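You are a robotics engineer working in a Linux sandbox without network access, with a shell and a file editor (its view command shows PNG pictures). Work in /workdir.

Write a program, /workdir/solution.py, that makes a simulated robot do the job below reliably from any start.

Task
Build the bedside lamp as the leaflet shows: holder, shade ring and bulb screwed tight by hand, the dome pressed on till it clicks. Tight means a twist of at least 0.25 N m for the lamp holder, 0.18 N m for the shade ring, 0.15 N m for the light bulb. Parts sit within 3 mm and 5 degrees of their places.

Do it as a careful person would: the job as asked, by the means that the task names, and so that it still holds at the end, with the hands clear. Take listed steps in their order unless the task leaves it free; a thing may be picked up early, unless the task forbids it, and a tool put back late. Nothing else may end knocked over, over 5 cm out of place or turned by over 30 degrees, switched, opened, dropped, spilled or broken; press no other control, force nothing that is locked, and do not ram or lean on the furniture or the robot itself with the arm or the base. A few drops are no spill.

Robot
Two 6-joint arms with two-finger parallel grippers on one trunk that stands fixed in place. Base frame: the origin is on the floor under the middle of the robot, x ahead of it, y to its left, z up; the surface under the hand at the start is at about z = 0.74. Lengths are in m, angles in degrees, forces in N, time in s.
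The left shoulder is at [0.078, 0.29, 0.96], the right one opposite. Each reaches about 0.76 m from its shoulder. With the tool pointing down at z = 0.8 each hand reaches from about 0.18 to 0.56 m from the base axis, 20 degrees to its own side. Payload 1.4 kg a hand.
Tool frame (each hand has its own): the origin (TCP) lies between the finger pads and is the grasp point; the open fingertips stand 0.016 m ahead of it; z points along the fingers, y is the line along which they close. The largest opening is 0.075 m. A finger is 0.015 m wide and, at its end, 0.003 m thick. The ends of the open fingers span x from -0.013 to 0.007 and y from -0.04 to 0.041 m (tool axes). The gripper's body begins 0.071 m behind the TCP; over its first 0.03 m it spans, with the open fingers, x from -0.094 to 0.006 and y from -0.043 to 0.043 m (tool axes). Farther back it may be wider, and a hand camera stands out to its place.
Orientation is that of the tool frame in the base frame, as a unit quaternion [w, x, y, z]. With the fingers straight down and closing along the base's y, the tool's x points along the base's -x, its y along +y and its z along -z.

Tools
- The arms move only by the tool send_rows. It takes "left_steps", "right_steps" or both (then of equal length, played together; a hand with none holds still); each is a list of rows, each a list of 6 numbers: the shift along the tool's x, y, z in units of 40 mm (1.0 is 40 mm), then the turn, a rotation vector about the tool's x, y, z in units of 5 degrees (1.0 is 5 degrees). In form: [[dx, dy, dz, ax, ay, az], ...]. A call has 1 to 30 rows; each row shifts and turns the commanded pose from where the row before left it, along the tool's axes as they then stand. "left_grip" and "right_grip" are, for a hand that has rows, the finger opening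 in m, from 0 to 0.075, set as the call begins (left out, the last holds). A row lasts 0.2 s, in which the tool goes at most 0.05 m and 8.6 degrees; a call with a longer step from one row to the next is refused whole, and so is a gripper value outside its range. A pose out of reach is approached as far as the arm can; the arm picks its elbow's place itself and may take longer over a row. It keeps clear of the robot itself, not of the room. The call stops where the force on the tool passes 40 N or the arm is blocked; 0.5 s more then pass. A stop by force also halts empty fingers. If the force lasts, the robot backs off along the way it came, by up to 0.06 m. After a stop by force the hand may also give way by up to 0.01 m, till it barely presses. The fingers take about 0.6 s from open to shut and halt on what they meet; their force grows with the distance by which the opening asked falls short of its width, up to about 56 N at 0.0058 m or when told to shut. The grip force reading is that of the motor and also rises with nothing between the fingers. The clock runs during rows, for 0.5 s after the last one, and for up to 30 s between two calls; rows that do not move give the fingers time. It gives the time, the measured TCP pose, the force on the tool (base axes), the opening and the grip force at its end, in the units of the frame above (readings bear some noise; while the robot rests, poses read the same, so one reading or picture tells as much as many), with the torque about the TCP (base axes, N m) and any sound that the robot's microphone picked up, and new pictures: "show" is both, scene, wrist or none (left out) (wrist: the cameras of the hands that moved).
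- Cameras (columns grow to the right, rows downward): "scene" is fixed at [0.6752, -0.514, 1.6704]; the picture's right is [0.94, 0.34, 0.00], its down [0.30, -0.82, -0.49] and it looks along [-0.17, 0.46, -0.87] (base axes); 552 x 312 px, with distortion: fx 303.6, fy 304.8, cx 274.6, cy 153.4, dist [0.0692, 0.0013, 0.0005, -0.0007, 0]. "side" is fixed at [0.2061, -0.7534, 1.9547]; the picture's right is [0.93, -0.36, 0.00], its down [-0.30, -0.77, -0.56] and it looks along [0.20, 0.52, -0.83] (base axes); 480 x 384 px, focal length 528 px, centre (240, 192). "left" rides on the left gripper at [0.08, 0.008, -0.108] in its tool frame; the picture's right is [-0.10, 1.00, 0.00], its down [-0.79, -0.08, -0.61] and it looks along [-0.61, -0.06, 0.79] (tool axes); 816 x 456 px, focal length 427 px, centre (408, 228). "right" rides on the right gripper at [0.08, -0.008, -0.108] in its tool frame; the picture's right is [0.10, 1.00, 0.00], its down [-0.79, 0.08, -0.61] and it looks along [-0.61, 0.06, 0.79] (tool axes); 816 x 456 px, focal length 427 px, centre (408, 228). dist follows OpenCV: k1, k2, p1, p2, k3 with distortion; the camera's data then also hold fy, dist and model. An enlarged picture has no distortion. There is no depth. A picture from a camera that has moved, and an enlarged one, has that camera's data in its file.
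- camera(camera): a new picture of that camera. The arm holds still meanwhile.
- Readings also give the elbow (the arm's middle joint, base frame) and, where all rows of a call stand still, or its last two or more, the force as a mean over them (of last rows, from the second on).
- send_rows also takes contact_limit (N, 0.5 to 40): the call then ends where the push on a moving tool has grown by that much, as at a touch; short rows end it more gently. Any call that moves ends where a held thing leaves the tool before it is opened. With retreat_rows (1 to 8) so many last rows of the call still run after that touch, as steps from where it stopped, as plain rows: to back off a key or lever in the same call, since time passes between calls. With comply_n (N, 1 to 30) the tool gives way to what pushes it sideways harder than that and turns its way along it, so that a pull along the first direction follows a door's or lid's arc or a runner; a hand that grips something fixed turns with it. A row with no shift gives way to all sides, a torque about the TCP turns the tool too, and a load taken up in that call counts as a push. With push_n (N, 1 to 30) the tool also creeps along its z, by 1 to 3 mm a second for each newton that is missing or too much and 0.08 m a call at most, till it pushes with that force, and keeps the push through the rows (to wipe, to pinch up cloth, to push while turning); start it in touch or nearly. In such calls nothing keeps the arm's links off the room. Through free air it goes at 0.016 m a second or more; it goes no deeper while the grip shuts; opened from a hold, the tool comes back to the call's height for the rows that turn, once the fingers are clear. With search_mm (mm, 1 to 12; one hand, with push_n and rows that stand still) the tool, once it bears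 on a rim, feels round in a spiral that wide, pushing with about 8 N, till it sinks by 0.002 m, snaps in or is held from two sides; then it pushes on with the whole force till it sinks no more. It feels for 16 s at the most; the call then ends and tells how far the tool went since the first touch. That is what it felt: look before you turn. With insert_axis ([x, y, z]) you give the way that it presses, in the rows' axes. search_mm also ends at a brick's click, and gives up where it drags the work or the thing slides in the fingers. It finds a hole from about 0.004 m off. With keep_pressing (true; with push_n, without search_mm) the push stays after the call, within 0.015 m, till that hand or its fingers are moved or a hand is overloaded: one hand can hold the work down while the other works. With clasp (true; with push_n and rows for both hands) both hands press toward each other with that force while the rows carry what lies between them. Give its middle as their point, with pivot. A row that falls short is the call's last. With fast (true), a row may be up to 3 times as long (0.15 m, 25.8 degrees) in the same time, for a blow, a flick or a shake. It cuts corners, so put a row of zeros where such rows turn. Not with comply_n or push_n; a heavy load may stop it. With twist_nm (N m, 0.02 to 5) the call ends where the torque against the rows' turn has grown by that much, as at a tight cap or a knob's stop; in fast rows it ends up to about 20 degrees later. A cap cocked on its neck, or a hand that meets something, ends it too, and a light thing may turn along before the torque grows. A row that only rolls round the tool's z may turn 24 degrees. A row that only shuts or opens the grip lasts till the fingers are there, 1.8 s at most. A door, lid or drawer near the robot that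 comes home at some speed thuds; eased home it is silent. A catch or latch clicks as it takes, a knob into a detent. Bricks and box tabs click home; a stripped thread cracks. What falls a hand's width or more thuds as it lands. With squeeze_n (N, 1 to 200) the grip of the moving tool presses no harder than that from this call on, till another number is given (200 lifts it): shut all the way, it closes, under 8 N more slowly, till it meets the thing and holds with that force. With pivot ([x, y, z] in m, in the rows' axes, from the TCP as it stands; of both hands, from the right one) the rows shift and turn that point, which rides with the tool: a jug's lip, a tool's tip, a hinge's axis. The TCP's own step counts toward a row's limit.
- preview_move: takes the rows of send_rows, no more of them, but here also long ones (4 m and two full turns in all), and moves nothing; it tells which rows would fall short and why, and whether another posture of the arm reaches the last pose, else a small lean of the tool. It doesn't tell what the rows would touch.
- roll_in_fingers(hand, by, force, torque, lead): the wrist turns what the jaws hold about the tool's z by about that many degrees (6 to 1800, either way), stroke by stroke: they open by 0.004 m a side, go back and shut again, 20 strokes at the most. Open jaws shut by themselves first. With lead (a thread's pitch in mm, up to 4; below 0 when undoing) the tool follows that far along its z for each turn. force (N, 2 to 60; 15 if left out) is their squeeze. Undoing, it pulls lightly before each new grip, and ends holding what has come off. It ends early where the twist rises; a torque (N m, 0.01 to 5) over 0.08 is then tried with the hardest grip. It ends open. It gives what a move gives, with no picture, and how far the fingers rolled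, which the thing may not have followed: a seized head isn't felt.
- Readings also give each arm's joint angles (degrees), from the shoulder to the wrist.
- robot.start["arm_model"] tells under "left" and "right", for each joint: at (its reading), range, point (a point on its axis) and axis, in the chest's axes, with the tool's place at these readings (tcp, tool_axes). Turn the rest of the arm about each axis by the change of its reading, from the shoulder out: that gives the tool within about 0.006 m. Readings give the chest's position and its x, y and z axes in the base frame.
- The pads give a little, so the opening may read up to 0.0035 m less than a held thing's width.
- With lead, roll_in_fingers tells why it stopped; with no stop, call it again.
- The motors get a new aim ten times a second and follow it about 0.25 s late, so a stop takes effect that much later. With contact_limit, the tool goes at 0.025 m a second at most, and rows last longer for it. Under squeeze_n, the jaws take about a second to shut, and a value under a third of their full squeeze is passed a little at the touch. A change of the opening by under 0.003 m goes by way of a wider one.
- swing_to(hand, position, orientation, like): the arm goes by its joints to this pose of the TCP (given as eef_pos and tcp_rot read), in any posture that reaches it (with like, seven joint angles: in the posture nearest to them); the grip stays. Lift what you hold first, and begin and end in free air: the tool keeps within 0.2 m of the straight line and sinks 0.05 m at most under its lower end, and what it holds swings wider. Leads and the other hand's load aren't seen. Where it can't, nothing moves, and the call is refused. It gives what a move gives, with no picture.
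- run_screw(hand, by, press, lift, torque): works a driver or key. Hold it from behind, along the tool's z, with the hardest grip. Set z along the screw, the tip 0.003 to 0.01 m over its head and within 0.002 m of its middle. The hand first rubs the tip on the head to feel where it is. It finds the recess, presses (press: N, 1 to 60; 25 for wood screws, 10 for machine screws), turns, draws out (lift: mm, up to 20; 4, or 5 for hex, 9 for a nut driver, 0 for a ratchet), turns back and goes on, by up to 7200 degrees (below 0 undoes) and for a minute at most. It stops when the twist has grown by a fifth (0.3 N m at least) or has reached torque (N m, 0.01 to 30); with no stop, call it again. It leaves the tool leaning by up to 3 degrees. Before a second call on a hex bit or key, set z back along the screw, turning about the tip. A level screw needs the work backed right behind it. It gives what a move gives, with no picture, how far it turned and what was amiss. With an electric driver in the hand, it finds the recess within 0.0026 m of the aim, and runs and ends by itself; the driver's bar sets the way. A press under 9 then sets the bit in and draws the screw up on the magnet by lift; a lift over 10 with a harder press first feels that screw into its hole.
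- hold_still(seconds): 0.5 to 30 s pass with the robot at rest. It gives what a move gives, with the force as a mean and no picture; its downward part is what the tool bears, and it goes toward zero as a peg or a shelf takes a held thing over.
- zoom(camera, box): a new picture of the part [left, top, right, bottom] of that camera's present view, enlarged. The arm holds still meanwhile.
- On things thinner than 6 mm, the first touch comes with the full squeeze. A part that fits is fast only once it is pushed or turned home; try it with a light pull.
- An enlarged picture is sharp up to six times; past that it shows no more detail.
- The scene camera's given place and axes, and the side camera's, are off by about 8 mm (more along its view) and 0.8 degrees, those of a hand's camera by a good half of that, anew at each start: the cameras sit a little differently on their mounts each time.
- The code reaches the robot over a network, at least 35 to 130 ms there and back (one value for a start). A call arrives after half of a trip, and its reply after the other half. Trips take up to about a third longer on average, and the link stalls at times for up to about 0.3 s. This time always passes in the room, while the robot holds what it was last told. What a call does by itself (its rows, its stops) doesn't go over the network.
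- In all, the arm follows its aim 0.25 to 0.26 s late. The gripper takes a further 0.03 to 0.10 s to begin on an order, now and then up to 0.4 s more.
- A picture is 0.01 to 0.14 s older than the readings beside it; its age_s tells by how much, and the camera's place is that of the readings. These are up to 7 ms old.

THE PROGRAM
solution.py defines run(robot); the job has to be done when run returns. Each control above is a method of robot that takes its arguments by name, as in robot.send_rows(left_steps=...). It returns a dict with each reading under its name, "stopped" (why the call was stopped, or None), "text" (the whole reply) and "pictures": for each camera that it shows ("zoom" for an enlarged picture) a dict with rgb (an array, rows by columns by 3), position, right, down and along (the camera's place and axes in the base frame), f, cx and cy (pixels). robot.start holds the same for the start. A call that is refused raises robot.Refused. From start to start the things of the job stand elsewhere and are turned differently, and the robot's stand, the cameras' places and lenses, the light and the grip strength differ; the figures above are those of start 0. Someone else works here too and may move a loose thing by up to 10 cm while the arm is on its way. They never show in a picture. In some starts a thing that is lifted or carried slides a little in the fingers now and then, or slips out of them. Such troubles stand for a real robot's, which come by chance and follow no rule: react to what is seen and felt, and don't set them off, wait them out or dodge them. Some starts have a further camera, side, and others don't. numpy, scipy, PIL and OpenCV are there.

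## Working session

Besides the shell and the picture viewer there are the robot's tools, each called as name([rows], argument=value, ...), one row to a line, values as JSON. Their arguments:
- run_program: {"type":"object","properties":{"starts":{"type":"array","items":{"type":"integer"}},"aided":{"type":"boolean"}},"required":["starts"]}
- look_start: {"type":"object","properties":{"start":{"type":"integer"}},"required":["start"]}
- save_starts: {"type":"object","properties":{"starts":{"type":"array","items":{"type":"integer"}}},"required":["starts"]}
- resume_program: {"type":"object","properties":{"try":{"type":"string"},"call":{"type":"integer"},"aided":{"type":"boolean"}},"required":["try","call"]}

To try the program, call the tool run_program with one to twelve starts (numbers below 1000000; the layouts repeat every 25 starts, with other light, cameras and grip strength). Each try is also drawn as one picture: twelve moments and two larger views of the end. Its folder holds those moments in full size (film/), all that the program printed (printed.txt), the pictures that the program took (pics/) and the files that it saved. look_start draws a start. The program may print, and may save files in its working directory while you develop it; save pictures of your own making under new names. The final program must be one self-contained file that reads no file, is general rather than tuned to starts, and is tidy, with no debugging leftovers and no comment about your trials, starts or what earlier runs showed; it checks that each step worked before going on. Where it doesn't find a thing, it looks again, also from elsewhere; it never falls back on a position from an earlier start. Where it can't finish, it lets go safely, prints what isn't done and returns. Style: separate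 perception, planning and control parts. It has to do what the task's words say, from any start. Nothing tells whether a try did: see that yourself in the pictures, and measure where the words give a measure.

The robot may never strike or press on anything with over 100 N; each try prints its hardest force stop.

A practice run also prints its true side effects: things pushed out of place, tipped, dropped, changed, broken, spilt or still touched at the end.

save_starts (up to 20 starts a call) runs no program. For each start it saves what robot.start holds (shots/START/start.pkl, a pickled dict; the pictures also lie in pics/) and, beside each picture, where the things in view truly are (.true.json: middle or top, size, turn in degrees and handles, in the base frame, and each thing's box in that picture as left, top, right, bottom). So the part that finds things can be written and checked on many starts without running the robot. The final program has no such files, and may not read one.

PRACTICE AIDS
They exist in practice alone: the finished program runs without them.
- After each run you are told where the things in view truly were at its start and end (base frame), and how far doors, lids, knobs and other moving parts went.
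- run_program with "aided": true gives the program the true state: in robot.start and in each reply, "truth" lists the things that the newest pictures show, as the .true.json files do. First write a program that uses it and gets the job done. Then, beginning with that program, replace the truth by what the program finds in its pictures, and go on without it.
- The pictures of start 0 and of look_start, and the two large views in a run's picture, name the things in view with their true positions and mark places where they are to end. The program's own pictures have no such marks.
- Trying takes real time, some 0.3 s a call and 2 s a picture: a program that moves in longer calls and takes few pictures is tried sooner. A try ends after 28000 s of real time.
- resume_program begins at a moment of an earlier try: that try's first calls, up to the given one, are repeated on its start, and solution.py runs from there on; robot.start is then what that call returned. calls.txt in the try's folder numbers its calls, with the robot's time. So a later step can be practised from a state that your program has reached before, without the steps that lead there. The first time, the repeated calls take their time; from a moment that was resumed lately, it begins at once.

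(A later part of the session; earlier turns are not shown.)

run_program(starts=[117,112,100,101,102,103,104,105,106,107,108,109])

```text
start 117: the program ran to its end; ended at 2274 s after 1270 calls; force stops 0; side effects: none; picture: runs/047_start117/film.png
truly, at the start (base frame, m): lamp foot middle [0.472, 0.025, 0.811], turned -54.0 degrees; foot cover middle [0.309, 0.113, 0.757], turned -48.0 degrees; brass collar middle [0.396, 0.31, 0.745], turned -121.0 degrees; wooden sleeve middle [0.453, 0.277, 0.76], turned 7.0 degrees; green bead middle [0.206, 0.053, 0.752], turned -143.0 degrees; brass collar middle [0.582, 0.062, 0.745], turned 102.0 degrees; dark spacer middle [0.347, -0.062, 0.745], turned -45.0 degrees; lamp shade middle [0.693, -0.076, 0.76], turned -64.0 degrees; lamp holder middle [0.442, -0.119, 0.762], turned -152.0 degrees; shade ring middle [0.533, -0.191, 0.748], turned 49.0 degrees; light bulb middle [0.534, -0.313, 0.778], turned -141.0 degrees; opal dome middle [0.721, -0.361, 0.778], turned -87.0 degrees; leaflet middle [0.699, 0.229, 0.873], turned -46.0 degrees; bulb stand middle [0.574, -0.296, 0.751], turned -50.0 degrees
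truly, at the end (base frame, m): lamp foot middle [0.435, 0.033, 0.811], turned -72.0 degrees; foot cover middle [0.435, 0.033, 0.759], turned -82.0 degrees; brass collar middle [0.435, 0.033, 0.856], turned -171.0 degrees; wooden sleeve middle [0.435, 0.033, 0.807], turned -33.0 degrees; green bead middle [0.435, 0.032, 0.839], turned 86.0 degrees; brass collar middle [0.435, 0.033, 0.781], turned 85.0 degrees; dark spacer middle [0.435, 0.033, 0.867], turned -35.0 degrees; lamp shade middle [0.435, 0.033, 0.908], turned -17.0 degrees; lamp holder middle [0.435, 0.033, 0.894], turned -85.0 degrees; shade ring middle [0.435, 0.033, 0.899], turned 106.0 degrees; light bulb middle [0.435, 0.033, 0.931], turned -48.0 degrees; opal dome middle [0.435, 0.033, 0.959], turned -42.0 degrees
Step 1 (cover): the cover is not in the fingers.
Step 7 (holder): the fingers missed the holder.
The lamp is built.

start 112: the program ran to its end; ended at 1690 s after 1025 calls; force stops 0; side effects: none; picture: runs/047_start112/film.png
truly, at the start (base frame, m): lamp foot middle [0.501, -0.183, 0.811], turned 108.0 degrees; foot cover middle [0.367, 0.0, 0.757], turned -109.0 degrees; brass collar middle [0.313, 0.173, 0.745], turned -75.0 degrees; wooden sleeve middle [0.524, -0.002, 0.76], turned 44.0 degrees; green bead middle [0.622, -0.1, 0.752], turned 52.0 degrees; brass collar middle [0.451, 0.158, 0.745], turned 85.0 degrees; dark spacer middle [0.602, 0.13, 0.745], turned -96.0 degrees; lamp shade middle [0.655, -0.389, 0.76], turned 4.0 degrees; lamp holder middle [0.337, -0.131, 0.762], turned -85.0 degrees; shade ring middle [0.479, -0.374, 0.748], turned 3.0 degrees; light bulb middle [0.365, -0.366, 0.778], turned 30.0 degrees; opal dome middle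 [0.424, -0.54, 0.778], turned -75.0 degrees; bulb stand middle [0.394, -0.332, 0.751], turned -99.0 degrees
truly, at the end (base frame, m): lamp foot middle [0.443, -0.068, 0.811], turned 119.0 degrees; foot cover middle [0.443, -0.069, 0.759], turned -122.0 degrees; brass collar middle [0.443, -0.068, 0.781], turned -110.0 degrees; wooden sleeve middle [0.443, -0.068, 0.807], turned 39.0 degrees; green bead middle [0.443, -0.068, 0.839], turned 27.0 degrees; brass collar middle [0.443, -0.068, 0.856], turned 52.0 degrees; dark spacer middle [0.443, -0.068, 0.867], turned -131.0 degrees; lamp shade middle [0.443, -0.069, 0.908], turned 84.0 degrees; lamp holder middle [0.443, -0.068, 0.894], turned -37.0 degrees; shade ring middle [0.443, -0.068, 0.899], turned 131.0 degrees; light bulb middle [0.443, -0.068, 0.931], turned 124.0 degrees; opal dome middle [0.443, -0.069, 0.959], turned -10.0 degrees; bulb stand middle [0.394, -0.332, 0.751], turned -99.0 degrees
Step 4 (bead): the bead is not where it was.
The lamp is built.

start 100: the program ran to its end; ended at 1817 s after 1123 calls; force stops 0; side effects: none; picture: runs/047_start100/film.png
truly, at the start (base frame, m): lamp foot middle [0.622, 0.121, 0.811], turned 14.0 degrees; foot cover middle [0.36, 0.1, 0.757], turned 83.0 degrees; brass collar middle [0.552, 0.283, 0.745], turned -154.0 degrees; wooden sleeve middle [0.516, 0.233, 0.76], turned 163.0 degrees; green bead middle [0.494, 0.093, 0.752], turned 42.0 degrees; brass collar middle [0.597, 0.344, 0.745], turned -72.0 degrees; dark spacer middle [0.328, -0.015, 0.745], turned 16.0 degrees; lamp shade middle [0.644, -0.146, 0.76], turned -93.0 degrees; lamp holder middle [0.339, -0.125, 0.762], turned -37.0 degrees; shade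 ring middle [0.494, -0.125, 0.748], turned -123.0 degrees; light bulb middle [0.451, -0.297, 0.778], turned 32.0 degrees; opal dome middle [0.621, -0.361, 0.778], turned 13.0 degrees; bulb stand middle [0.345, -0.22, 0.751], turned -90.0 degrees
truly, at the end (base frame, m): lamp foot middle [0.421, -0.056, 0.811], turned 24.0 degrees; foot cover middle [0.421, -0.056, 0.759], turned 60.0 degrees; brass collar middle [0.421, -0.056, 0.856], turned 158.0 degrees; wooden sleeve middle [0.421, -0.056, 0.807], turned 123.0 degrees; green bead middle [0.421, -0.056, 0.839], turned 19.0 degrees; brass collar middle [0.421, -0.056, 0.781], turned -123.0 degrees; dark spacer middle [0.422, -0.056, 0.867], turned 17.0 degrees; lamp shade middle [0.421, -0.056, 0.908], turned -12.0 degrees; lamp holder middle [0.421, -0.056, 0.894], turned 15.0 degrees; shade ring middle [0.421, -0.056, 0.899], turned -153.0 degrees; light bulb middle [0.421, -0.056, 0.931], turned 126.0 degrees; opal dome middle [0.421, -0.056, 0.959], turned 52.0 degrees; bulb stand middle [0.345, -0.22, 0.751], turned -90.0 degrees
Step 1 (cover): the foot is not where it was.
The lamp is built.

start 101: the program ran to its end; ended at 1991 s after 1174 calls; force stops 0; side effects: none; picture: runs/047_start101/film.png
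truly, at the start (base frame, m): lamp foot middle [0.592, -0.075, 0.811], turned 105.0 degrees; foot cover middle [0.331, 0.02, 0.757], turned 34.0 degrees; brass collar middle [0.564, 0.245, 0.745], turned -131.0 degrees; wooden sleeve middle [0.368, 0.251, 0.76], turned 137.0 degrees; green bead middle [0.467, -0.102, 0.752], turned -67.0 degrees; brass collar middle [0.489, 0.049, 0.745], turned -70.0 degrees; dark spacer middle [0.447, 0.357, 0.745], turned -163.0 degrees; lamp shade middle [0.533, -0.24, 0.76], turned -82.0 degrees; lamp holder middle [0.351, -0.124, 0.762], turned 100.0 degrees; shade ring middle [0.402, -0.244, 0.748], turned -20.0 degrees; light bulb middle [0.299, -0.39, 0.778], turned 53.0 degrees; opal dome middle [0.445, -0.46, 0.778], turned -145.0 degrees; bulb stand middle [0.295, -0.27, 0.751], turned -90.0 degrees
truly, at the end (base frame, m): lamp foot middle [0.426, -0.038, 0.811], turned 118.0 degrees; foot cover middle [0.427, -0.037, 0.759], turned 32.0 degrees; brass collar middle [0.427, -0.037, 0.781], turned -148.0 degrees; wooden sleeve middle [0.426, -0.037, 0.807], turned 100.0 degrees; green bead middle [0.426, -0.038, 0.839], turned -73.0 degrees; brass collar middle [0.426, -0.038, 0.856], turned -73.0 degrees; dark spacer middle [0.426, -0.038, 0.867], turned 142.0 degrees; lamp shade middle [0.427, -0.038, 0.908], turned -20.0 degrees; lamp holder middle [0.426, -0.038, 0.894], turned 170.0 degrees; shade ring middle [0.426, -0.038, 0.899], turned 70.0 degrees; light bulb middle [0.426, -0.038, 0.931], turned -141.0 degrees; opal dome middle [0.427, -0.038, 0.959], turned -84.0 degrees; bulb stand middle [0.295, -0.27, 0.751], turned -90.0 degrees
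Step 1 (cover): the cover is not where it was.
The lamp is built.

start 102: the program ran to its end; ended at 1660 s after 984 calls; force stops 0; side effects: none; picture: runs/047_start102/film.png
truly, at the start (base frame, m): lamp foot middle [0.594, -0.022, 0.811], turned 157.0 degrees; foot cover middle [0.331, 0.165, 0.757], turned 114.0 degrees; brass collar middle [0.528, 0.227, 0.745], turned 22.0 degrees; wooden sleeve middle [0.486, 0.173, 0.76], turned -12.0 degrees; green bead middle [0.458, 0.066, 0.752], turned -12.0 degrees; brass collar middle [0.378, 0.377, 0.745], turned 161.0 degrees; dark spacer middle [0.272, -0.02, 0.745], turned 55.0 degrees; lamp shade middle [0.564, -0.201, 0.76], turned 168.0 degrees; lamp holder middle [0.372, -0.111, 0.762], turned -141.0 degrees; shade ring middle [0.271, -0.123, 0.748], turned 176.0 degrees; light bulb middle [0.343, -0.389, 0.778], turned -60.0 degrees; opal dome middle [0.507, -0.436, 0.778], turned 37.0 degrees; bulb stand middle [0.295, -0.27, 0.751], turned -90.0 degrees
truly, at the end (base frame, m): lamp foot middle [0.4, -0.018, 0.811], turned 137.0 degrees; foot cover middle [0.4, -0.018, 0.759], turned 93.0 degrees; brass collar middle [0.4, -0.017, 0.856], turned -18.0 degrees; wooden sleeve middle [0.4, -0.017, 0.807], turned -42.0 degrees; green bead middle [0.4, -0.017, 0.839], turned 31.0 degrees; brass collar middle [0.4, -0.017, 0.781], turned 100.0 degrees; lamp shade middle [0.399, -0.017, 0.908], turned 99.0 degrees; lamp holder middle [0.4, -0.018, 0.894], turned -90.0 degrees; shade ring middle [0.4, -0.018, 0.899], turned -96.0 degrees; light bulb middle [0.4, -0.018, 0.931], turned 76.0 degrees; opal dome middle [0.399, -0.017, 0.959], turned 92.0 degrees; bulb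 stand middle [0.295, -0.27, 0.751], turned -90.0 degrees
The lamp is built.

start 103: the program ran to its end; ended at 1718 s after 1040 calls; force stops 0; side effects: none; picture: runs/047_start103/film.png
truly, at the start (base frame, m): lamp foot middle [0.528, -0.125, 0.811], turned 144.0 degrees; foot cover middle [0.33, -0.024, 0.757], turned 19.0 degrees; brass collar middle [0.51, 0.252, 0.745], turned 152.0 degrees; wooden sleeve middle [0.325, 0.221, 0.76], turned 167.0 degrees; green bead middle [0.445, 0.136, 0.752], turned 41.0 degrees; brass collar middle [0.338, 0.137, 0.745], turned 44.0 degrees; dark spacer middle [0.494, 0.06, 0.745], turned 16.0 degrees; lamp shade middle [0.543, -0.347, 0.76], turned -44.0 degrees; lamp holder middle [0.373, -0.212, 0.762], turned 107.0 degrees; shade ring middle [0.372, -0.291, 0.748], turned -83.0 degrees; light bulb middle [0.242, -0.205, 0.778], turned -94.0 degrees; opal dome middle [0.331, -0.458, 0.778], turned -65.0 degrees; bulb stand middle [0.295, -0.27, 0.751], turned -90.0 degrees
truly, at the end (base frame, m): lamp foot middle [0.44, -0.07, 0.811], turned 137.0 degrees; foot cover middle [0.44, -0.07, 0.759], turned 27.0 degrees; brass collar middle [0.439, -0.07, 0.781], turned 112.0 degrees; wooden sleeve middle [0.44, -0.07, 0.807], turned 134.0 degrees; green bead middle [0.44, -0.069, 0.839], turned 18.0 degrees; brass collar middle [0.44, -0.069, 0.856], turned 15.0 degrees; dark spacer middle [0.44, -0.07, 0.867], turned -3.0 degrees; lamp shade middle [0.439, -0.07, 0.908], turned 75.0 degrees; lamp holder middle [0.44, -0.07, 0.894], turned 176.0 degrees; shade ring middle [0.44, -0.07, 0.899], turned 6.0 degrees; light bulb middle [0.44, -0.07, 0.931], turned -121.0 degrees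; opal dome middle [0.439, -0.07, 0.959], turned 18.0 degrees; bulb stand middle [0.295, -0.27, 0.751], turned -90.0 degrees
The lamp is built.

start 104: the program ran to its end; ended at 1864 s after 1090 calls; force stops 0; side effects: none; picture: runs/047_start104/film.png
truly, at the start (base frame, m): lamp foot middle [0.674, -0.045, 0.811], turned -43.0 degrees; foot cover middle [0.427, 0.097, 0.757], turned -79.0 degrees; brass collar middle [0.502, -0.032, 0.745], turned -86.0 degrees; wooden sleeve middle [0.523, 0.219, 0.76], turned 165.0 degrees; green bead middle [0.627, 0.124, 0.752], turned -59.0 degrees; brass collar middle [0.661, 0.271, 0.745], turned 78.0 degrees; dark spacer middle [0.53, -0.208, 0.745], turned 7.0 degrees; lamp shade middle [0.68, -0.362, 0.76], turned -27.0 degrees; lamp holder middle [0.391, -0.21, 0.762], turned 100.0 degrees; shade ring middle [0.513, -0.32, 0.748], turned -85.0 degrees; light bulb middle [0.348, -0.327, 0.778], turned 66.0 degrees; opal dome middle [0.479, -0.462, 0.778], turned -102.0 degrees; bulb stand middle [0.395, -0.32, 0.751], turned -90.0 degrees
truly, at the end (base frame, m): lamp foot middle [0.431, 0.067, 0.811], turned -80.0 degrees; foot cover middle [0.432, 0.066, 0.759], turned -115.0 degrees; brass collar middle [0.432, 0.067, 0.781], turned -86.0 degrees; wooden sleeve middle [0.431, 0.067, 0.807], turned 132.0 degrees; green bead middle [0.431, 0.066, 0.839], turned -85.0 degrees; brass collar middle [0.431, 0.066, 0.856], turned 37.0 degrees; dark spacer middle [0.431, 0.067, 0.867], turned 4.0 degrees; lamp shade middle [0.432, 0.066, 0.908], turned 43.0 degrees; lamp holder middle [0.431, 0.067, 0.894], turned 177.0 degrees; shade ring middle [0.431, 0.067, 0.899], turned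 -3.0 degrees; light bulb middle [0.431, 0.067, 0.931], turned -162.0 degrees; opal dome middle [0.432, 0.066, 0.959], turned -36.0 degrees; bulb stand middle [0.395, -0.32, 0.751], turned -90.0 degrees
Step 9 (ring): the ring is not where it was.
The lamp is built.

start 105: the program ran to its end; ended at 1644 s after 995 calls; force stops 0; side effects: none; picture: runs/047_start105/film.png
truly, at the start (base frame, m): lamp foot middle [0.459, -0.064, 0.811], turned -32.0 degrees; foot cover middle [0.46, 0.13, 0.757], turned 94.0 degrees; brass collar middle [0.724, 0.156, 0.745], turned -14.0 degrees; wooden sleeve middle [0.641, 0.241, 0.76], turned 117.0 degrees; green bead middle [0.658, -0.093, 0.752], turned 37.0 degrees; brass collar middle [0.596, 0.03, 0.745], turned 162.0 degrees; dark spacer middle [0.469, 0.261, 0.745], turned -170.0 degrees; lamp shade middle [0.649, -0.265, 0.76], turned 83.0 degrees; lamp holder middle [0.377, -0.224, 0.762], turned -83.0 degrees; shade ring middle [0.452, -0.328, 0.748], turned 16.0 degrees; light bulb middle [0.484, -0.204, 0.783], turned -99.0 degrees; opal dome middle [0.466, -0.506, 0.778], turned 38.0 degrees; bulb stand middle [0.484, -0.204, 0.751], turned -99.0 degrees
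truly, at the end (base frame, m): lamp foot middle [0.442, -0.048, 0.811], turned -33.0 degrees; foot cover middle [0.441, -0.048, 0.759], turned 79.0 degrees; brass collar middle [0.441, -0.048, 0.856], turned -52.0 degrees; wooden sleeve middle [0.441, -0.048, 0.807], turned 77.0 degrees; green bead middle [0.442, -0.048, 0.839], turned 46.0 degrees; brass collar middle [0.442, -0.048, 0.781], turned 146.0 degrees; dark spacer middle [0.441, -0.048, 0.867], turned 149.0 degrees; lamp shade middle [0.443, -0.048, 0.908], turned -128.0 degrees; lamp holder middle [0.442, -0.048, 0.894], turned -4.0 degrees; shade ring middle [0.442, -0.048, 0.899], turned 105.0 degrees; light bulb middle [0.442, -0.048, 0.931], turned -11.0 degrees; opal dome middle [0.443, -0.048, 0.959], turned 100.0 degrees; bulb stand middle [0.483, -0.204, 0.751], turned -99.0 degrees
The lamp is built.

start 106: the program ran to its end; ended at 1771 s after 1070 calls; force stops 0; side effects: none; picture: runs/047_start106/film.png
truly, at the start (base frame, m): lamp foot middle [0.6, 0.012, 0.811], turned 93.0 degrees; foot cover middle [0.431, 0.029, 0.757], turned -53.0 degrees; brass collar middle [0.492, 0.228, 0.745], turned 92.0 degrees; wooden sleeve middle [0.589, 0.229, 0.76], turned 71.0 degrees; green bead middle [0.336, 0.22, 0.752], turned 99.0 degrees; brass collar middle [0.3, -0.036, 0.745], turned 133.0 degrees; dark spacer middle [0.589, -0.096, 0.745], turned 168.0 degrees; lamp shade middle [0.57, -0.234, 0.76], turned -94.0 degrees; lamp holder middle [0.388, -0.124, 0.762], turned -45.0 degrees; shade ring middle [0.384, -0.225, 0.748], turned 42.0 degrees; light bulb middle [0.296, -0.285, 0.778], turned -91.0 degrees; opal dome middle [0.476, -0.441, 0.778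], turned -56.0 degrees; bulb stand middle [0.283, -0.324, 0.751], turned -115.0 degrees
truly, at the end (base frame, m): lamp foot middle [0.44, 0.078, 0.811], turned 77.0 degrees; foot cover middle [0.44, 0.078, 0.759], turned -49.0 degrees; brass collar middle [0.439, 0.078, 0.781], turned 60.0 degrees; wooden sleeve middle [0.439, 0.078, 0.807], turned 33.0 degrees; green bead middle [0.439, 0.078, 0.839], turned 65.0 degrees; brass collar middle [0.439, 0.078, 0.856], turned 152.0 degrees; dark spacer middle [0.439, 0.078, 0.867], turned 166.0 degrees; lamp shade middle [0.44, 0.079, 0.908], turned 66.0 degrees; lamp holder middle [0.44, 0.078, 0.894], turned 30.0 degrees; shade ring middle [0.44, 0.078, 0.899], turned 120.0 degrees; light bulb middle [0.44, 0.078, 0.931], turned 4.0 degrees; opal dome middle [0.44, 0.079, 0.959], turned 11.0 degrees; bulb stand middle [0.283, -0.324, 0.751], turned -115.0 degrees
The lamp is built.

start 107: the program ran to its end; ended at 1787 s after 1118 calls; force stops 0; side effects: none; picture: runs/047_start107/film.png
truly, at the start (base frame, m): lamp foot middle [0.59, 0.002, 0.811], turned 100.0 degrees; foot cover middle [0.429, 0.046, 0.757], turned -8.0 degrees; brass collar middle [0.544, 0.126, 0.745], turned 81.0 degrees; wooden sleeve middle [0.328, 0.246, 0.76], turned 162.0 degrees; green bead middle [0.597, 0.334, 0.752], turned -123.0 degrees; brass collar middle [0.512, 0.409, 0.745], turned 152.0 degrees; dark spacer middle [0.312, 0.067, 0.745], turned -148.0 degrees; lamp shade middle [0.625, -0.197, 0.76], turned -32.0 degrees; lamp holder middle [0.419, -0.138, 0.762], turned 64.0 degrees; shade ring middle [0.456, -0.227, 0.748], turned -126.0 degrees; light bulb middle [0.322, -0.16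, 0.778], turned 69.0 degrees; opal dome middle [0.365, -0.361, 0.778], turned -12.0 degrees; bulb stand middle [0.345, -0.22, 0.751], turned -90.0 degrees
truly, at the end (base frame, m): lamp foot middle [0.43, 0.041, 0.811], turned 119.0 degrees; foot cover middle [0.43, 0.041, 0.759], turned -11.0 degrees; brass collar middle [0.43, 0.042, 0.781], turned 64.0 degrees; wooden sleeve middle [0.43, 0.041, 0.807], turned 172.0 degrees; green bead middle [0.43, 0.041, 0.839], turned -167.0 degrees; brass collar middle [0.431, 0.041, 0.856], turned 98.0 degrees; dark spacer middle [0.43, 0.041, 0.867], turned -176.0 degrees; lamp shade middle [0.431, 0.042, 0.908], turned -14.0 degrees; lamp holder middle [0.43, 0.041, 0.894], turned 146.0 degrees; shade ring middle [0.43, 0.041, 0.899], turned -58.0 degrees; light bulb middle [0.43, 0.041, 0.931], turned 153.0 degrees; opal dome middle [0.431, 0.042, 0.959], turned 41.0 degrees; bulb stand middle [0.345, -0.22, 0.751], turned -90.0 degrees
The lamp is built.

start 108: the program ran to its end; ended at 1660 s after 1026 calls; force stops 0; side effects: none; picture: runs/047_start108/film.png
truly, at the start (base frame, m): lamp foot middle [0.64, -0.125, 0.811], turned 106.0 degrees; foot cover middle [0.418, 0.114, 0.757], turned -125.0 degrees; brass collar middle [0.649, 0.081, 0.745], turned -46.0 degrees; wooden sleeve middle [0.532, -0.149, 0.76], turned 40.0 degrees; green bead middle [0.526, 0.267, 0.752], turned 113.0 degrees; brass collar middle [0.344, -0.087, 0.745], turned 37.0 degrees; dark spacer middle [0.569, 0.096, 0.745], turned -116.0 degrees; lamp shade middle [0.607, -0.366, 0.76], turned 86.0 degrees; lamp holder middle [0.44, -0.138, 0.762], turned -130.0 degrees; shade ring middle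 [0.478, -0.221, 0.748], turned -86.0 degrees; light bulb middle [0.338, -0.278, 0.778], turned 20.0 degrees; opal dome middle [0.397, -0.553, 0.778], turned 111.0 degrees; bulb stand middle [0.347, -0.324, 0.751], turned -89.0 degrees
truly, at the end (base frame, m): lamp foot middle [0.423, -0.036, 0.811], turned 113.0 degrees; foot cover middle [0.423, -0.035, 0.759], turned -142.0 degrees; brass collar middle [0.422, -0.035, 0.856], turned -73.0 degrees; wooden sleeve middle [0.423, -0.035, 0.807], turned 54.0 degrees; green bead middle [0.423, -0.035, 0.839], turned 71.0 degrees; brass collar middle [0.423, -0.036, 0.781], turned 35.0 degrees; dark spacer middle [0.422, -0.035, 0.867], turned -142.0 degrees; lamp shade middle [0.424, -0.035, 0.908], turned 70.0 degrees; lamp holder middle [0.423, -0.036, 0.894], turned -119.0 degrees; shade ring middle [0.423, -0.036, 0.899], turned 12.0 degrees; light bulb middle [0.423, -0.036, 0.931], turned 154.0 degrees; opal dome middle [0.424, -0.035, 0.959], turned -175.0 degrees; bulb stand middle [0.347, -0.324, 0.751], turned -89.0 degrees
The lamp is built.

start 109: the program ran to its end; ended at 1833 s after 1106 calls; force stops 0; side effects: none; picture: runs/047_start109/film.png
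truly, at the start (base frame, m): lamp foot middle [0.57, -0.153, 0.811], turned 158.0 degrees; foot cover middle [0.555, 0.141, 0.757], turned 8.0 degrees; brass collar middle [0.451, -0.088, 0.745], turned -172.0 degrees; wooden sleeve middle [0.562, 0.264, 0.76], turned 156.0 degrees; green bead middle [0.437, 0.236, 0.752], turned -47.0 degrees; brass collar middle [0.444, 0.093, 0.745], turned -156.0 degrees; dark spacer middle [0.483, 0.016, 0.745], turned -45.0 degrees; lamp shade middle [0.685, -0.352, 0.76], turned 8.0 degrees; lamp holder middle [0.391, -0.225, 0.762], turned -98.0 degrees; shade ring middle [0.493, -0.365, 0.748], turned -101.0 degrees; light bulb middle [0.36, -0.306, 0.778], turned -115.0 degrees; opal dome middle [0.507, -0.527, 0.778], turned 78.0 degrees; bulb stand middle [0.403, -0.301, 0.751], turned -98.0 degrees
truly, at the end (base frame, m): lamp foot middle [0.48, -0.175, 0.811], turned 156.0 degrees; foot cover middle [0.48, -0.175, 0.759], turned -36.0 degrees; brass collar middle [0.48, -0.175, 0.856], turned -103.0 degrees; wooden sleeve middle [0.48, -0.176, 0.807], turned 121.0 degrees; green bead middle [0.48, -0.175, 0.839], turned -90.0 degrees; brass collar middle [0.479, -0.175, 0.781], turned 174.0 degrees; dark spacer middle [0.479, -0.175, 0.867], turned -68.0 degrees; lamp shade middle [0.481, -0.176, 0.908], turned -56.0 degrees; lamp holder middle [0.48, -0.175, 0.894], turned -53.0 degrees; shade ring middle [0.48, -0.175, 0.899], turned -29.0 degrees; light bulb middle [0.48, -0.175, 0.931], turned -35.0 degrees; opal dome middle [0.481, -0.176, 0.959], turned 122.0 degrees; bulb stand middle [0.406, -0.3, 0.751], turned -97.0 degrees
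The lamp is built.
```

```bash
cd /workdir; for s in 117 112 100 101 102 103 104 105 106 107 108 109; do echo "== $s"; grep -E "^(TROUBLE|SLID|RECOUNT|NO POST|  TEXT|!!|  CREEP|  gap)" runs/047_start$s/log.txt | cut -c1-230; grep -E "^SEAT" runs/047_start$s/log.txt | awk '{printf "%s %s; ", substr($2,1,3), $3}'; echo; done
```

```text
== 117
  CREEP right [-0.1 -0.1  0.   0.2 -0.1 -0.1  0.1]
  CREEP left [ 0.   0.   0.   0.2 -0.1  0.   0. ]
  CREEP right [-0.2 -0.1  0.   0.2 -0.1  0.   0.1]
  CREEP left [-0.1  0.   0.  -0.2  0.   0.   0. ]
  TEXT 157.7 stopped in row 10 (right hand): the held thing left the tool; the commanded pose is now the measured onestopped in row 10 (right hand): the held thing left the tool; the commanded pose is now the measured one
TROUBLE cover the cover is not in the fingers t 136.9 157.7 ['build:2229', 'perform:2178', 'pick:1864', 'lift:1892', 'check_grip:1770']
  CREEP left [ 0.1  0.   0.   0.2 -0.1  0.   0. ]
  CREEP right [ 0.1  0.1  0.  -0.2  0.   0.   0. ]
  CREEP left [ 0.  -0.1  0.  -0.2  0.   0.1  0. ]
  CREEP right [-0.1  0.   0.   0.2  0.   0.1  0. ]
  CREEP left [ 0.   0.1  0.   0.3 -0.2 -0.1  0.1]
  CREEP left [ 0.  -0.1  0.   0.   0.2  0.   0.2]
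  CREEP left [ 0.   0.   0.   0.  -0.6 -0.3 -0.1]
  CREEP left [-0.1 -0.1  0.  -0.2  0.   0.   0. ]
  CREEP left [ 0.1 -0.1  0.  -0.2  0.1  0.   0. ]
  CREEP left [ 0.  -0.1  0.  -0.2  0.1 -0.1  0. ]
  CREEP right [-0.1  0.1  0.  -0.3  0.1  0.   0. ]
  CREEP left [-0.1  0.1  0.  -0.5  0.2  0.   0.2]
  CREEP left [ 0.1  0.1  0.  -0.1  0.1  0.3  0.2]
  CREEP right [0.  0.  0.  0.  0.  0.1 0.2]
  gap t 1073.7 F [-2.7, 1.5, -0.4] M [-0.14, -0.14, 0.04] gap 0.0405 
TROUBLE holder the fingers missed the holder t 1076.5 773.9 ['build:2229', 'perform:2197', 'screw:2143', 'take:1856']
  CREEP left [ 0.1 -0.1  0.   0.2 -0.1  0.   0. ]
  CREEP left [-0.1  0.   0.  -0.2  0.1  0.   0. ]
  CREEP right [-0.2 -0.1  0.   0.2  0.   0.   0.1]
  CREEP left [ 0.  -0.1  0.  -0.2  0.   0.   0. ]
  CREEP right [ 0.  -0.1  0.   0.2 -0.2 -0.2  0.3]
  CREEP left [ 0.1 -0.1  0.  -0.3  0.1  0.1  0. ]
  CREEP right [ 0.  -0.3  0.   0.6 -0.6 -0.2 -0.1]
  CREEP right [ 0.  -0.1  0.   0.2 -0.2  0.   0. ]
  CREEP left [ 0.1 -0.1  0.  -0.2  0.   0.   0.1]
  CREEP right [ 0.  -0.1  0.  -0.2 -0.1  0.1  0. ]
  CREEP right [ 0.1 -0.1  0.   0.2  0.   0.   0. ]
  TEXT 2245.5 heard: snap | stopped in row 4 (right hand): the arm was blocked; the commanded pose is now the measured onestopped in row 4 (right hand): the arm was blocked; the commanded pose is now the measured one
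  CREEP left [ 0.  -0.1  0.   0.  -0.2  0.  -0.1]
  CREEP left [-0.1  0.1  0.  -0.2  0.   0.   0. ]
RECOUNT right [ 0.3 -1.3 -1.1  0.5  0.9  0.3]
RECOUNT right [-0.   1.4 -0.4  0.1  0.3  0.1]
cov -1.15; col 0.15; sle -0.03; bea -0.45; col -0.64; spa -1.32; hol -1.48; sha -0.64; rin 0.33; bul 1.34; dom -0.35; 
== 112
  CREEP right [-0.1 -0.1  0.   0.3  0.   0.   0. ]
  CREEP left [-0.2  0.1  0.  -0.2  0.   0.   0.1]
  CREEP right [-0.1  0.   0.   0.2 -0.1  0.   0. ]
  CREEP right [ 0.1 -0.2  0.   0.1 -0.2  0.2  0. ]
  CREEP left [ 0.  -0.1  0.   0.2  0.   0.   0. ]
TROUBLE bead the bead is not where it was t 366.3 370.8 ['build:2229', 'perform:2178', 'pick:1864', 'lift:1882', 'reach_for:1833', 'refit:1764']
  CREEP left [ 0.1 -0.1  0.  -0.2  0.1  0.   0. ]
  CREEP right [ 0.1 -0.1  0.  -0.2  0.   0.   0. ]
  CREEP left [ 0.1  0.   0.  -0.2  0.   0.  -0.1]
  CREEP left [-0.1 -0.4  0.   0.4  0.   0.   0. ]
  CREEP right [ 0.1  0.1  0.  -0.2 -0.3  0.   0. ]
  CREEP right [-0.1  0.   0.   0.   0.1 -0.2 -0.1]
  CREEP right [ 0.   0.   0.  -0.2  0.   0.1  0. ]
  CREEP left [ 0.1  0.1  0.  -0.2  0.3 -0.1 -0.2]
  CREEP left [ 0.   0.1  0.  -0.2  0.1 -0.1 -0.1]
  CREEP right [ 0.  -0.2  0.   0.4 -0.5  0.1  0.4]
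  CREEP right [ 0.  -0.1  0.   0.2  0.   0.   0. ]
  CREEP right [ 0.   0.1  0.  -0.2  0.   0.   0.1]
  CREEP right [ 0.1  0.1  0.  -0.2 -0.1  0.   0. ]
  TEXT 1665.4 heard: snap
  CREEP right [ 0.  -0.1  0.  -0.2  0.   0.1  0. ]
cov -0.53; col 0.3; sle -0.1; bea -0.42; col -1.15; spa -1.69; hol -1.29; sha 0.28; rin 0.13; bul 1.22; dom -0.18; 
== 100
  CREEP right [-0.1 -0.1  0.   0.3  0.  -0.1  0. ]
  CREEP right [-0.2 -0.1  0.   0.2  0.   0.   0.1]
TROUBLE cover the foot is not where it was t 109.2 81.2 ['build:2229', 'perform:2177', 'bring_near:1932', 'drag:1960', 'reach_for:1833', 'refit:1764']
  CREEP right [ 0.1  0.1  0.  -0.4 -0.1 -0.1  0. ]
  CREEP right [ 0.  -0.1  0.   0.2 -0.1  0.   0. ]
  CREEP right [ 0.  -0.1  0.  -0.3  0.2  0.   0. ]
  CREEP left [0.1 0.  0.  0.2 0.  0.  0. ]
  CREEP left [-0.1 -0.1  0.  -0.2  0.   0.   0. ]
  CREEP left [ 0.   0.1  0.  -0.2  0.   0.   0.1]
  CREEP right [ 0.1  0.1  0.  -0.2 -0.1  0.   0. ]
  CREEP right [ 0.1 -0.1  0.   0.  -0.1  0.2  0. ]
  CREEP left [ 0.   0.   0.  -0.2  0.   0.   0. ]
  CREEP left [ 0.1  0.1  0.  -0.1  0.   0.2  0.2]
  CREEP right [ 0.  -0.1  0.   0.1 -0.2  0.1  0.1]
  CREEP right [ 0.1  0.1  0.  -0.2  0.1  0.   0. ]
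  CREEP right [-0.1 -0.1  0.   0.2 -0.2 -0.2 -0.1]
  CREEP right [0.1 0.1 0.  0.2 0.  0.  0. ]
  TEXT 1792.9 heard: snap
  CREEP right [ 0.  -0.1  0.  -0.2  0.   0.   0. ]
cov -0.2; col 0.81; sle 0.63; bea 0.43; col -0.33; spa 0.01; hol -0.75; sha -0.58; rin -0.35; bul 0.99; dom -0.52; 
== 101
  CREEP right [-0.1 -0.1  0.   0.2  0.   0.   0. ]
  CREEP left [-0.1 -0.1  0.   0.2 -0.1  0.1  0. ]
TROUBLE cover the cover is not where it was t 45.5 138.7 ['build:2229', 'perform:2178', 'pick:1864', 'lift:1882', 'reach_for:1833', 'refit:1764']
  CREEP left [-0.1 -0.1  0.   0.3 -0.1  0.   0. ]
  CREEP left [ 0.   0.1  0.  -0.3  0.1  0.   0. ]
  CREEP right [-0.1  0.1  0.  -0.2  0.   0.  -0.1]
  CREEP right [0.1 0.1 0.  0.2 0.  0.  0.1]
  CREEP right [-0.1 -0.1  0.  -0.2  0.   0.   0. ]
  CREEP left [ 0.1  0.2  0.  -0.6 -0.1 -0.1  0. ]
  CREEP left [ 0.  -0.1  0.  -0.2  0.1  0.   0. ]
  CREEP left [ 0.   0.   0.   0.  -0.4  0.1  0.1]
  CREEP left [0.  0.  0.  0.  0.2 0.  0. ]
  CREEP right [ 0.1  0.2  0.  -0.4 -0.1  0.   0.1]
  CREEP right [ 0.  -0.2  0.   0.3 -0.2 -0.2  0. ]
  CREEP right [ 0.  -0.2  0.  -0.2  0.3  0.   0. ]
  CREEP right [ 0.1  0.1  0.  -0.2  0.   0.   0. ]
  CREEP right [ 0.   0.1  0.  -0.2 -0.1  0.   0. ]
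  CREEP right [-0.1 -0.1  0.   0.1  0.   0.  -0.2]
  TEXT 1966.9 heard: snap
  CREEP right [ 0.   0.   0.  -0.2  0.   0.  -0.1]
  CREEP left [-0.1  0.1  0.  -0.2  0.1  0.   0. ]
cov -1.64; col 0.34; sle 0.42; bea -0.0; col -0.09; spa -0.33; hol 0.49; sha -0.09; rin -0.25; bul 1.55; dom -0.23; 
== 102
  CREEP right [-0.1 -0.1  0.   0.3  0.   0.   0. ]
  CREEP left [-0.2 -0.1  0.   0.1  0.   0.   0. ]
  CREEP left [-0.1 -0.1  0.   0.2 -0.1  0.1  0.1]
  CREEP right [-0.1 -0.1  0.   0.2 -0.1  0.  -0.1]
  CREEP right [ 0.  -0.1  0.  -0.2  0.   0.   0. ]
  CREEP right [ 0.  -0.2  0.   0.  -0.1  0.   0. ]
  CREEP right [ 0.   0.   0.   0.2  0.1 -0.1  0. ]
  CREEP right [ 0.1  0.   0.  -0.2  0.   0.1  0. ]
  CREEP left [ 0.  -0.1  0.   0.2 -0.1  0.   0.1]
  CREEP left [-0.1  0.1  0.  -0.2  0.   0.   0.1]
  CREEP right [0.  0.  0.  0.  0.  0.2 0.2]
  CREEP right [ 0.1  0.1  0.  -0.2  0.   0.  -0.1]
  CREEP right [-0.1  0.   0.   0.2 -0.1 -0.3 -0.1]
  CREEP right [ 0.1  0.1  0.  -0.2  0.   0.   0. ]
  CREEP right [ 0.   0.1  0.  -0.2  0.   0.   0. ]
  TEXT 1635.2 heard: snap
cov 0.07; col 0.14; sle 0.24; bea 0.08; col -0.23; spa -0.77; hol -0.25; sha -0.26; rin -0.41; bul 0.84; dom -0.87; 
== 103
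  CREEP right [-0.1 -0.1  0.   0.3 -0.1  0.   0. ]
  CREEP left [-0.2 -0.1  0.   0.   0.1 -0.1  0. ]
  CREEP left [-0.1 -0.1  0.   0.2 -0.1  0.   0. ]
  CREEP right [-0.1 -0.1  0.  -0.2  0.   0.  -0.1]
  CREEP left [ 0.   0.1  0.  -0.2  0.1  0.   0. ]
  CREEP left [ 0.   0.1  0.  -0.2  0.   0.   0. ]
  CREEP left [ 0.1  0.1  0.  -0.2  0.   0.1  0. ]
  CREEP right [ 0.   0.   0.   0.   0.   0.2 -0.2]
  CREEP left [ 0.1  0.1  0.  -0.2  0.   0.   0. ]
  CREEP right [ 0.  -0.1  0.   0.2  0.   0.   0. ]
  CREEP right [0.  0.1 0.  0.2 0.  0.  0. ]
  CREEP right [ 0.1  0.1  0.  -0.2  0.   0.   0. ]
  CREEP right [ 0.   0.   0.   0.2 -0.2 -0.2  0. ]
  CREEP left [-0.1  0.1  0.  -0.2  0.2 -0.1  0. ]
  CREEP right [ 0.1 -0.1  0.  -0.2  0.   0.   0. ]
  CREEP right [-0.1 -0.1  0.   0.2 -0.2 -0.2  0.1]
  CREEP right [-0.1 -0.1  0.   0.2 -0.2 -0.1  0. ]
  CREEP right [ 0.1  0.1  0.  -0.2  0.   0.   0. ]
  CREEP right [ 0.  -0.1  0.   0.1 -0.1  0.   0.2]
  TEXT 1690.8 heard: snap
  CREEP right [ 0.  -0.1  0.  -0.2  0.  -0.1  0. ]
  CREEP right [ 0.   0.   0.  -0.2  0.1  0.   0. ]
  CREEP left [-0.1  0.   0.  -0.2  0.   0.   0. ]
cov 0.51; col -0.14; sle 0.54; bea -0.17; col -0.52; spa -0.28; hol -1.07; sha -0.31; rin -0.46; bul 0.66; dom -0.83; 
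== 104
  CREEP left [ 0.  -0.1  0.   0.1  0.   0.   0.2]
  CREEP left [-0.1 -0.1  0.   0.2  0.   0.   0. ]
  CREEP right [ 0.1  0.1  0.  -0.2  0.   0.   0. ]
  CREEP left [-0.1  0.1  0.  -0.2 -0.1  0.1  0. ]
  CREEP left [ 0.   0.1  0.  -0.2  0.   0.   0. ]
  CREEP left [ 0.  -0.1  0.   0.2  0.1  0.   0. ]
  CREEP left [-0.1 -0.1  0.  -0.1  0.1 -0.3 -0.1]
  CREEP left [ 0.   0.   0.  -0.2  0.   0.   0. ]
  CREEP right [ 0.  -0.2  0.   0.  -0.2  0.2  0.1]
  CREEP left [-0.1 -0.1  0.  -0.3  0.1  0.   0. ]
  CREEP left [-0.1  0.   0.  -0.2  0.   0.   0. ]
  CREEP right [ 0.1  0.1  0.  -0.2  0.   0.   0. ]
  CREEP right [ 0.  -0.1  0.   0.3 -0.3 -0.1  0. ]
  CREEP left [-0.1  0.1  0.   0.2  0.  -0.1  0. ]
TROUBLE ring the ring is not where it was t 1289.5 1085.6 ['build:2229', 'perform:2197', 'screw:2142', 'close_in:1840', 'refit:1764']
  CREEP right [ 0.   0.1  0.  -0.2  0.2  0.   0. ]
  CREEP left [-0.1  0.1  0.  -0.3  0.2  0.1  0.1]
  CREEP right [ 0.1  0.1  0.  -0.2  0.   0.   0. ]
  CREEP right [ 0.1 -0.2  0.   0.2 -0.2  0.2  0.1]
  CREEP right [-0.1  0.   0.   0.2  0.  -0.1 -0.1]
  CREEP left [ 0.   0.   0.  -0.2  0.   0.  -0.1]
  CREEP right [ 0.1  0.1  0.  -0.2  0.  -0.1 -0.1]
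  CREEP right [ 0.   0.1  0.  -0.2  0.1  0.   0. ]
  CREEP right [ 0.1 -0.3  0.  -0.1  0.   0.   0.1]
  CREEP left [-0.1  0.   0.   0.  -0.4  0.   0. ]
  TEXT 1836.3 heard: snap
  CREEP right [ 0.  -0.1  0.  -0.2  0.1  0.   0. ]
  CREEP right [ 0.  -0.1  0.  -0.2  0.   0.   0. ]
  CREEP left [-0.1  0.   0.  -0.2  0.1  0.   0. ]
cov -0.34; col 0.8; sle 0.21; bea -0.18; col -0.57; spa -0.66; hol -0.68; sha 0.3; rin 0.18; bul 0.64; dom -0.32; 
== 105
  CREEP left [-0.1  0.   0.  -0.2  0.   0.   0.1]
  CREEP left [-0.1  0.1  0.  -0.3 -0.1  0.   0. ]
  CREEP right [ 0.  -0.1  0.   0.2 -0.1  0.   0. ]
  CREEP right [ 0.  -0.1  0.  -0.2  0.1  0.   0.1]
  CREEP left [ 0.   0.   0.   0.2 -0.2 -0.1  0.2]
  CREEP left [ 0.  -0.1  0.   0.7 -0.6  0.1  0. ]
  CREEP right [ 0.   0.1  0.  -0.2  0.   0.   0. ]
  CREEP left [ 0.1  0.   0.   0.1 -0.2  0.1  0. ]
  CREEP right [-0.1  0.1  0.  -0.2  0.  -0.1  0. ]
  CREEP right [ 0.   0.4  0.  -0.4  0.5 -0.1 -0.2]
  CREEP right [ 0.1  0.1  0.  -0.2  0.   0.   0.1]
  CREEP left [ 0.1  0.1  0.  -0.2  0.1 -0.1  0. ]
  CREEP right [ 0.  -0.4  0.   0.6 -0.6  0.   0.4]
  CREEP right [ 0.   0.1  0.  -0.2  0.1  0.   0. ]
  CREEP right [ 0.  -0.1  0.   0.2 -0.1 -0.2  0. ]
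  CREEP right [ 0.1  0.1  0.  -0.2 -0.1  0.   0. ]
  TEXT 1619.6 heard: snap
  CREEP left [-0.1  0.1  0.  -0.2  0.   0.   0. ]
cov 0.23; col -0.18; sle 0.08; bea 0.2; col -0.06; spa -0.88; hol -0.05; sha -0.51; rin -0.51; bul 0.66; dom -0.4; 
== 106
  CREEP left [ 0.  -0.1  0.   0.2  0.   0.   0. ]
  CREEP right [-0.2 -0.2  0.   0.3 -0.1  0.1  0.1]
  CREEP left [0.  0.2 0.  0.1 0.  0.  0. ]
  CREEP left [-0.1 -0.1  0.   0.2  0.   0.1  0. ]
  CREEP left [-0.1 -0.1  0.  -0.3  0.   0.   0. ]
  CREEP left [ 0.   0.   0.   0.   0.2 -0.1 -0.2]
  CREEP left [-0.1  0.1  0.  -0.3  0.1  0.1  0. ]
  CREEP right [ 0.   0.   0.  -0.1  0.   0.  -0.3]
  CREEP left [-0.2 -0.1  0.   0.3 -0.3 -0.3  0. ]
  CREEP left [ 0.   0.1  0.  -0.2  0.   0.   0. ]
  CREEP left [ 0.  -0.1  0.   0.2 -0.2  0.2  0. ]
  CREEP left [ 0.1 -0.1  0.  -0.2  0.1  0.   0. ]
  CREEP left [-0.1  0.1  0.   0.2  0.1  0.   0. ]
  CREEP right [ 0.  -0.1  0.   0.2 -0.1  0.   0. ]
  CREEP left [ 0.2  0.   0.   0.3 -0.4  0.3  0. ]
  TEXT 1743.0 heard: snap
cov -0.13; col 0.19; sle 0.24; bea 0.05; col -0.38; spa -1.17; hol -0.23; sha 0.1; rin -0.03; bul 1.72; dom -0.47; 
== 107
  CREEP right [-0.2 -0.1  0.   0.2  0.   0.  -0.1]
  CREEP right [-0.1 -0.1  0.   0.5 -0.1  0.   0. ]
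  CREEP left [ 0.  -0.1  0.  -0.2  0.   0.   0. ]
  CREEP left [ 0.   0.   0.  -0.2  0.   0.   0.1]
  CREEP left [ 0.  -0.1  0.   0.   0.3  0.   0.2]
  CREEP right [ 0.   0.1  0.  -0.2  0.   0.1  0. ]
  CREEP left [ 0.1  0.1  0.   0.2 -0.1  0.   0.1]
  CREEP left [-0.1  0.   0.  -0.2  0.   0.   0.1]
  CREEP left [ 0.1 -0.1  0.  -0.3  0.   0.   0.1]
  CREEP right [ 0.  -0.1  0.   0.2 -0.1  0.   0. ]
  CREEP left [ 0.   0.   0.  -0.2  0.   0.   0. ]
  CREEP right [ 0.   0.   0.  -0.2  0.   0.  -0.1]
  CREEP right [ 0.  -0.2  0.   0.4 -0.4 -0.2  0. ]
  CREEP left [ 0.   0.1  0.  -0.2  0.   0.   0. ]
  CREEP right [-0.2 -0.1  0.   0.1 -0.1 -0.1 -0.1]
  CREEP left [-0.1  0.1  0.  -0.2  0.1  0.   0. ]
  CREEP left [ 0.1 -0.1  0.   0.1 -0.2  0.   0. ]
  CREEP right [ 0.1  0.1  0.  -0.2  0.   0.   0. ]
  CREEP right [ 0.1  0.1  0.  -0.2  0.2  0.   0. ]
  CREEP right [ 0.  -0.1  0.   0.2 -0.1  0.  -0.1]
  TEXT 1762.7 heard: snap
cov -0.75; col -0.1; sle -0.01; bea -0.26; col -0.46; spa -0.09; hol 0.19; sha -0.03; rin -0.27; bul -0.56; dom -0.74; 
== 108
  CREEP right [-0.2 -0.1  0.   0.2 -0.1  0.  -0.1]
  CREEP left [ 0.   0.1  0.  -0.3  0.   0.   0.1]
  CREEP right [-0.1  0.   0.  -0.2  0.1  0.   0. ]
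  CREEP left [ 0.   0.   0.  -0.2  0.   0.   0. ]
  CREEP left [ 0.   0.1  0.  -0.2 -0.1  0.   0. ]
  CREEP right [-0.1  0.1  0.  -0.2  0.   0.   0. ]
  CREEP right [ 0.   0.   0.   0.2 -0.1  0.   0. ]
  CREEP left [-0.1  0.   0.  -0.2  0.   0.  -0.1]
  CREEP right [ 0.   0.   0.  -0.2  0.1  0.   0.1]
  CREEP right [ 0.   0.   0.  -0.2 -0.1  0.   0. ]
  CREEP right [ 0.  -0.1  0.   0.1 -0.2  0.1  0.2]
  CREEP right [ 0.1  0.1  0.  -0.2  0.   0.   0. ]
  CREEP right [ 0.1  0.1  0.  -0.2  0.   0.   0.1]
  TEXT 1634.8 heard: snap
cov 0.33; col 0.27; sle 0.51; bea 0.44; col -0.76; spa -1.62; hol 0.11; sha -0.48; rin -0.51; bul 0.51; dom -0.17; 
== 109
  CREEP right [ 0.  -0.1  0.   0.2 -0.1  0.   0. ]
  CREEP left [ 0.   0.1  0.  -0.2  0.   0.   0.1]
  CREEP right [ 0.1 -0.1  0.  -0.2  0.   0.   0.1]
  CREEP left [ 0.1  0.1  0.  -0.2  0.1  0.   0. ]
  CREEP left [ 0.1 -0.1  0.   0.1  0.  -0.1 -0.3]
  CREEP left [ 0.  -0.3  0.   0.2  0.1  0.1  0. ]
  CREEP left [ 0.   0.   0.  -0.2  0.   0.   0.1]
  CREEP left [-0.1  0.   0.   0.2  0.   0.   0. ]
  CREEP right [ 0.  -0.1  0.  -0.2  0.   0.1  0. ]
  CREEP right [ 0.  -0.1  0.  -0.2  0.   0.   0. ]
  CREEP left [-0.1  0.3  0.  -0.1  0.  -0.3 -0.3]
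  CREEP left [ 0.   0.1  0.  -0.1 -0.1 -0.3  0. ]
  CREEP left [ 0.   0.1  0.  -0.2  0.  -0.1  0. ]
SLID bulb
  CREEP right [-0.1 -0.1  0.   0.2 -0.1 -0.1  0. ]
  CREEP right [ 0.1  0.   0.  -0.2  0.   0.   0. ]
  CREEP left [ 0.   0.   0.   0.5 -0.5  0.  -0.1]
  CREEP right [ 0.   0.2  0.  -0.1  0.   0.   0. ]
  TEXT 1807.0 heard: snap
cov 0.16; col 0.3; sle 0.35; bea -0.01; col -0.19; spa -1.68; hol 0.41; sha -0.08; rin -0.59; bul 0.68; dom -0.68; 
```

View /workdir/runs/047_start117/film.png

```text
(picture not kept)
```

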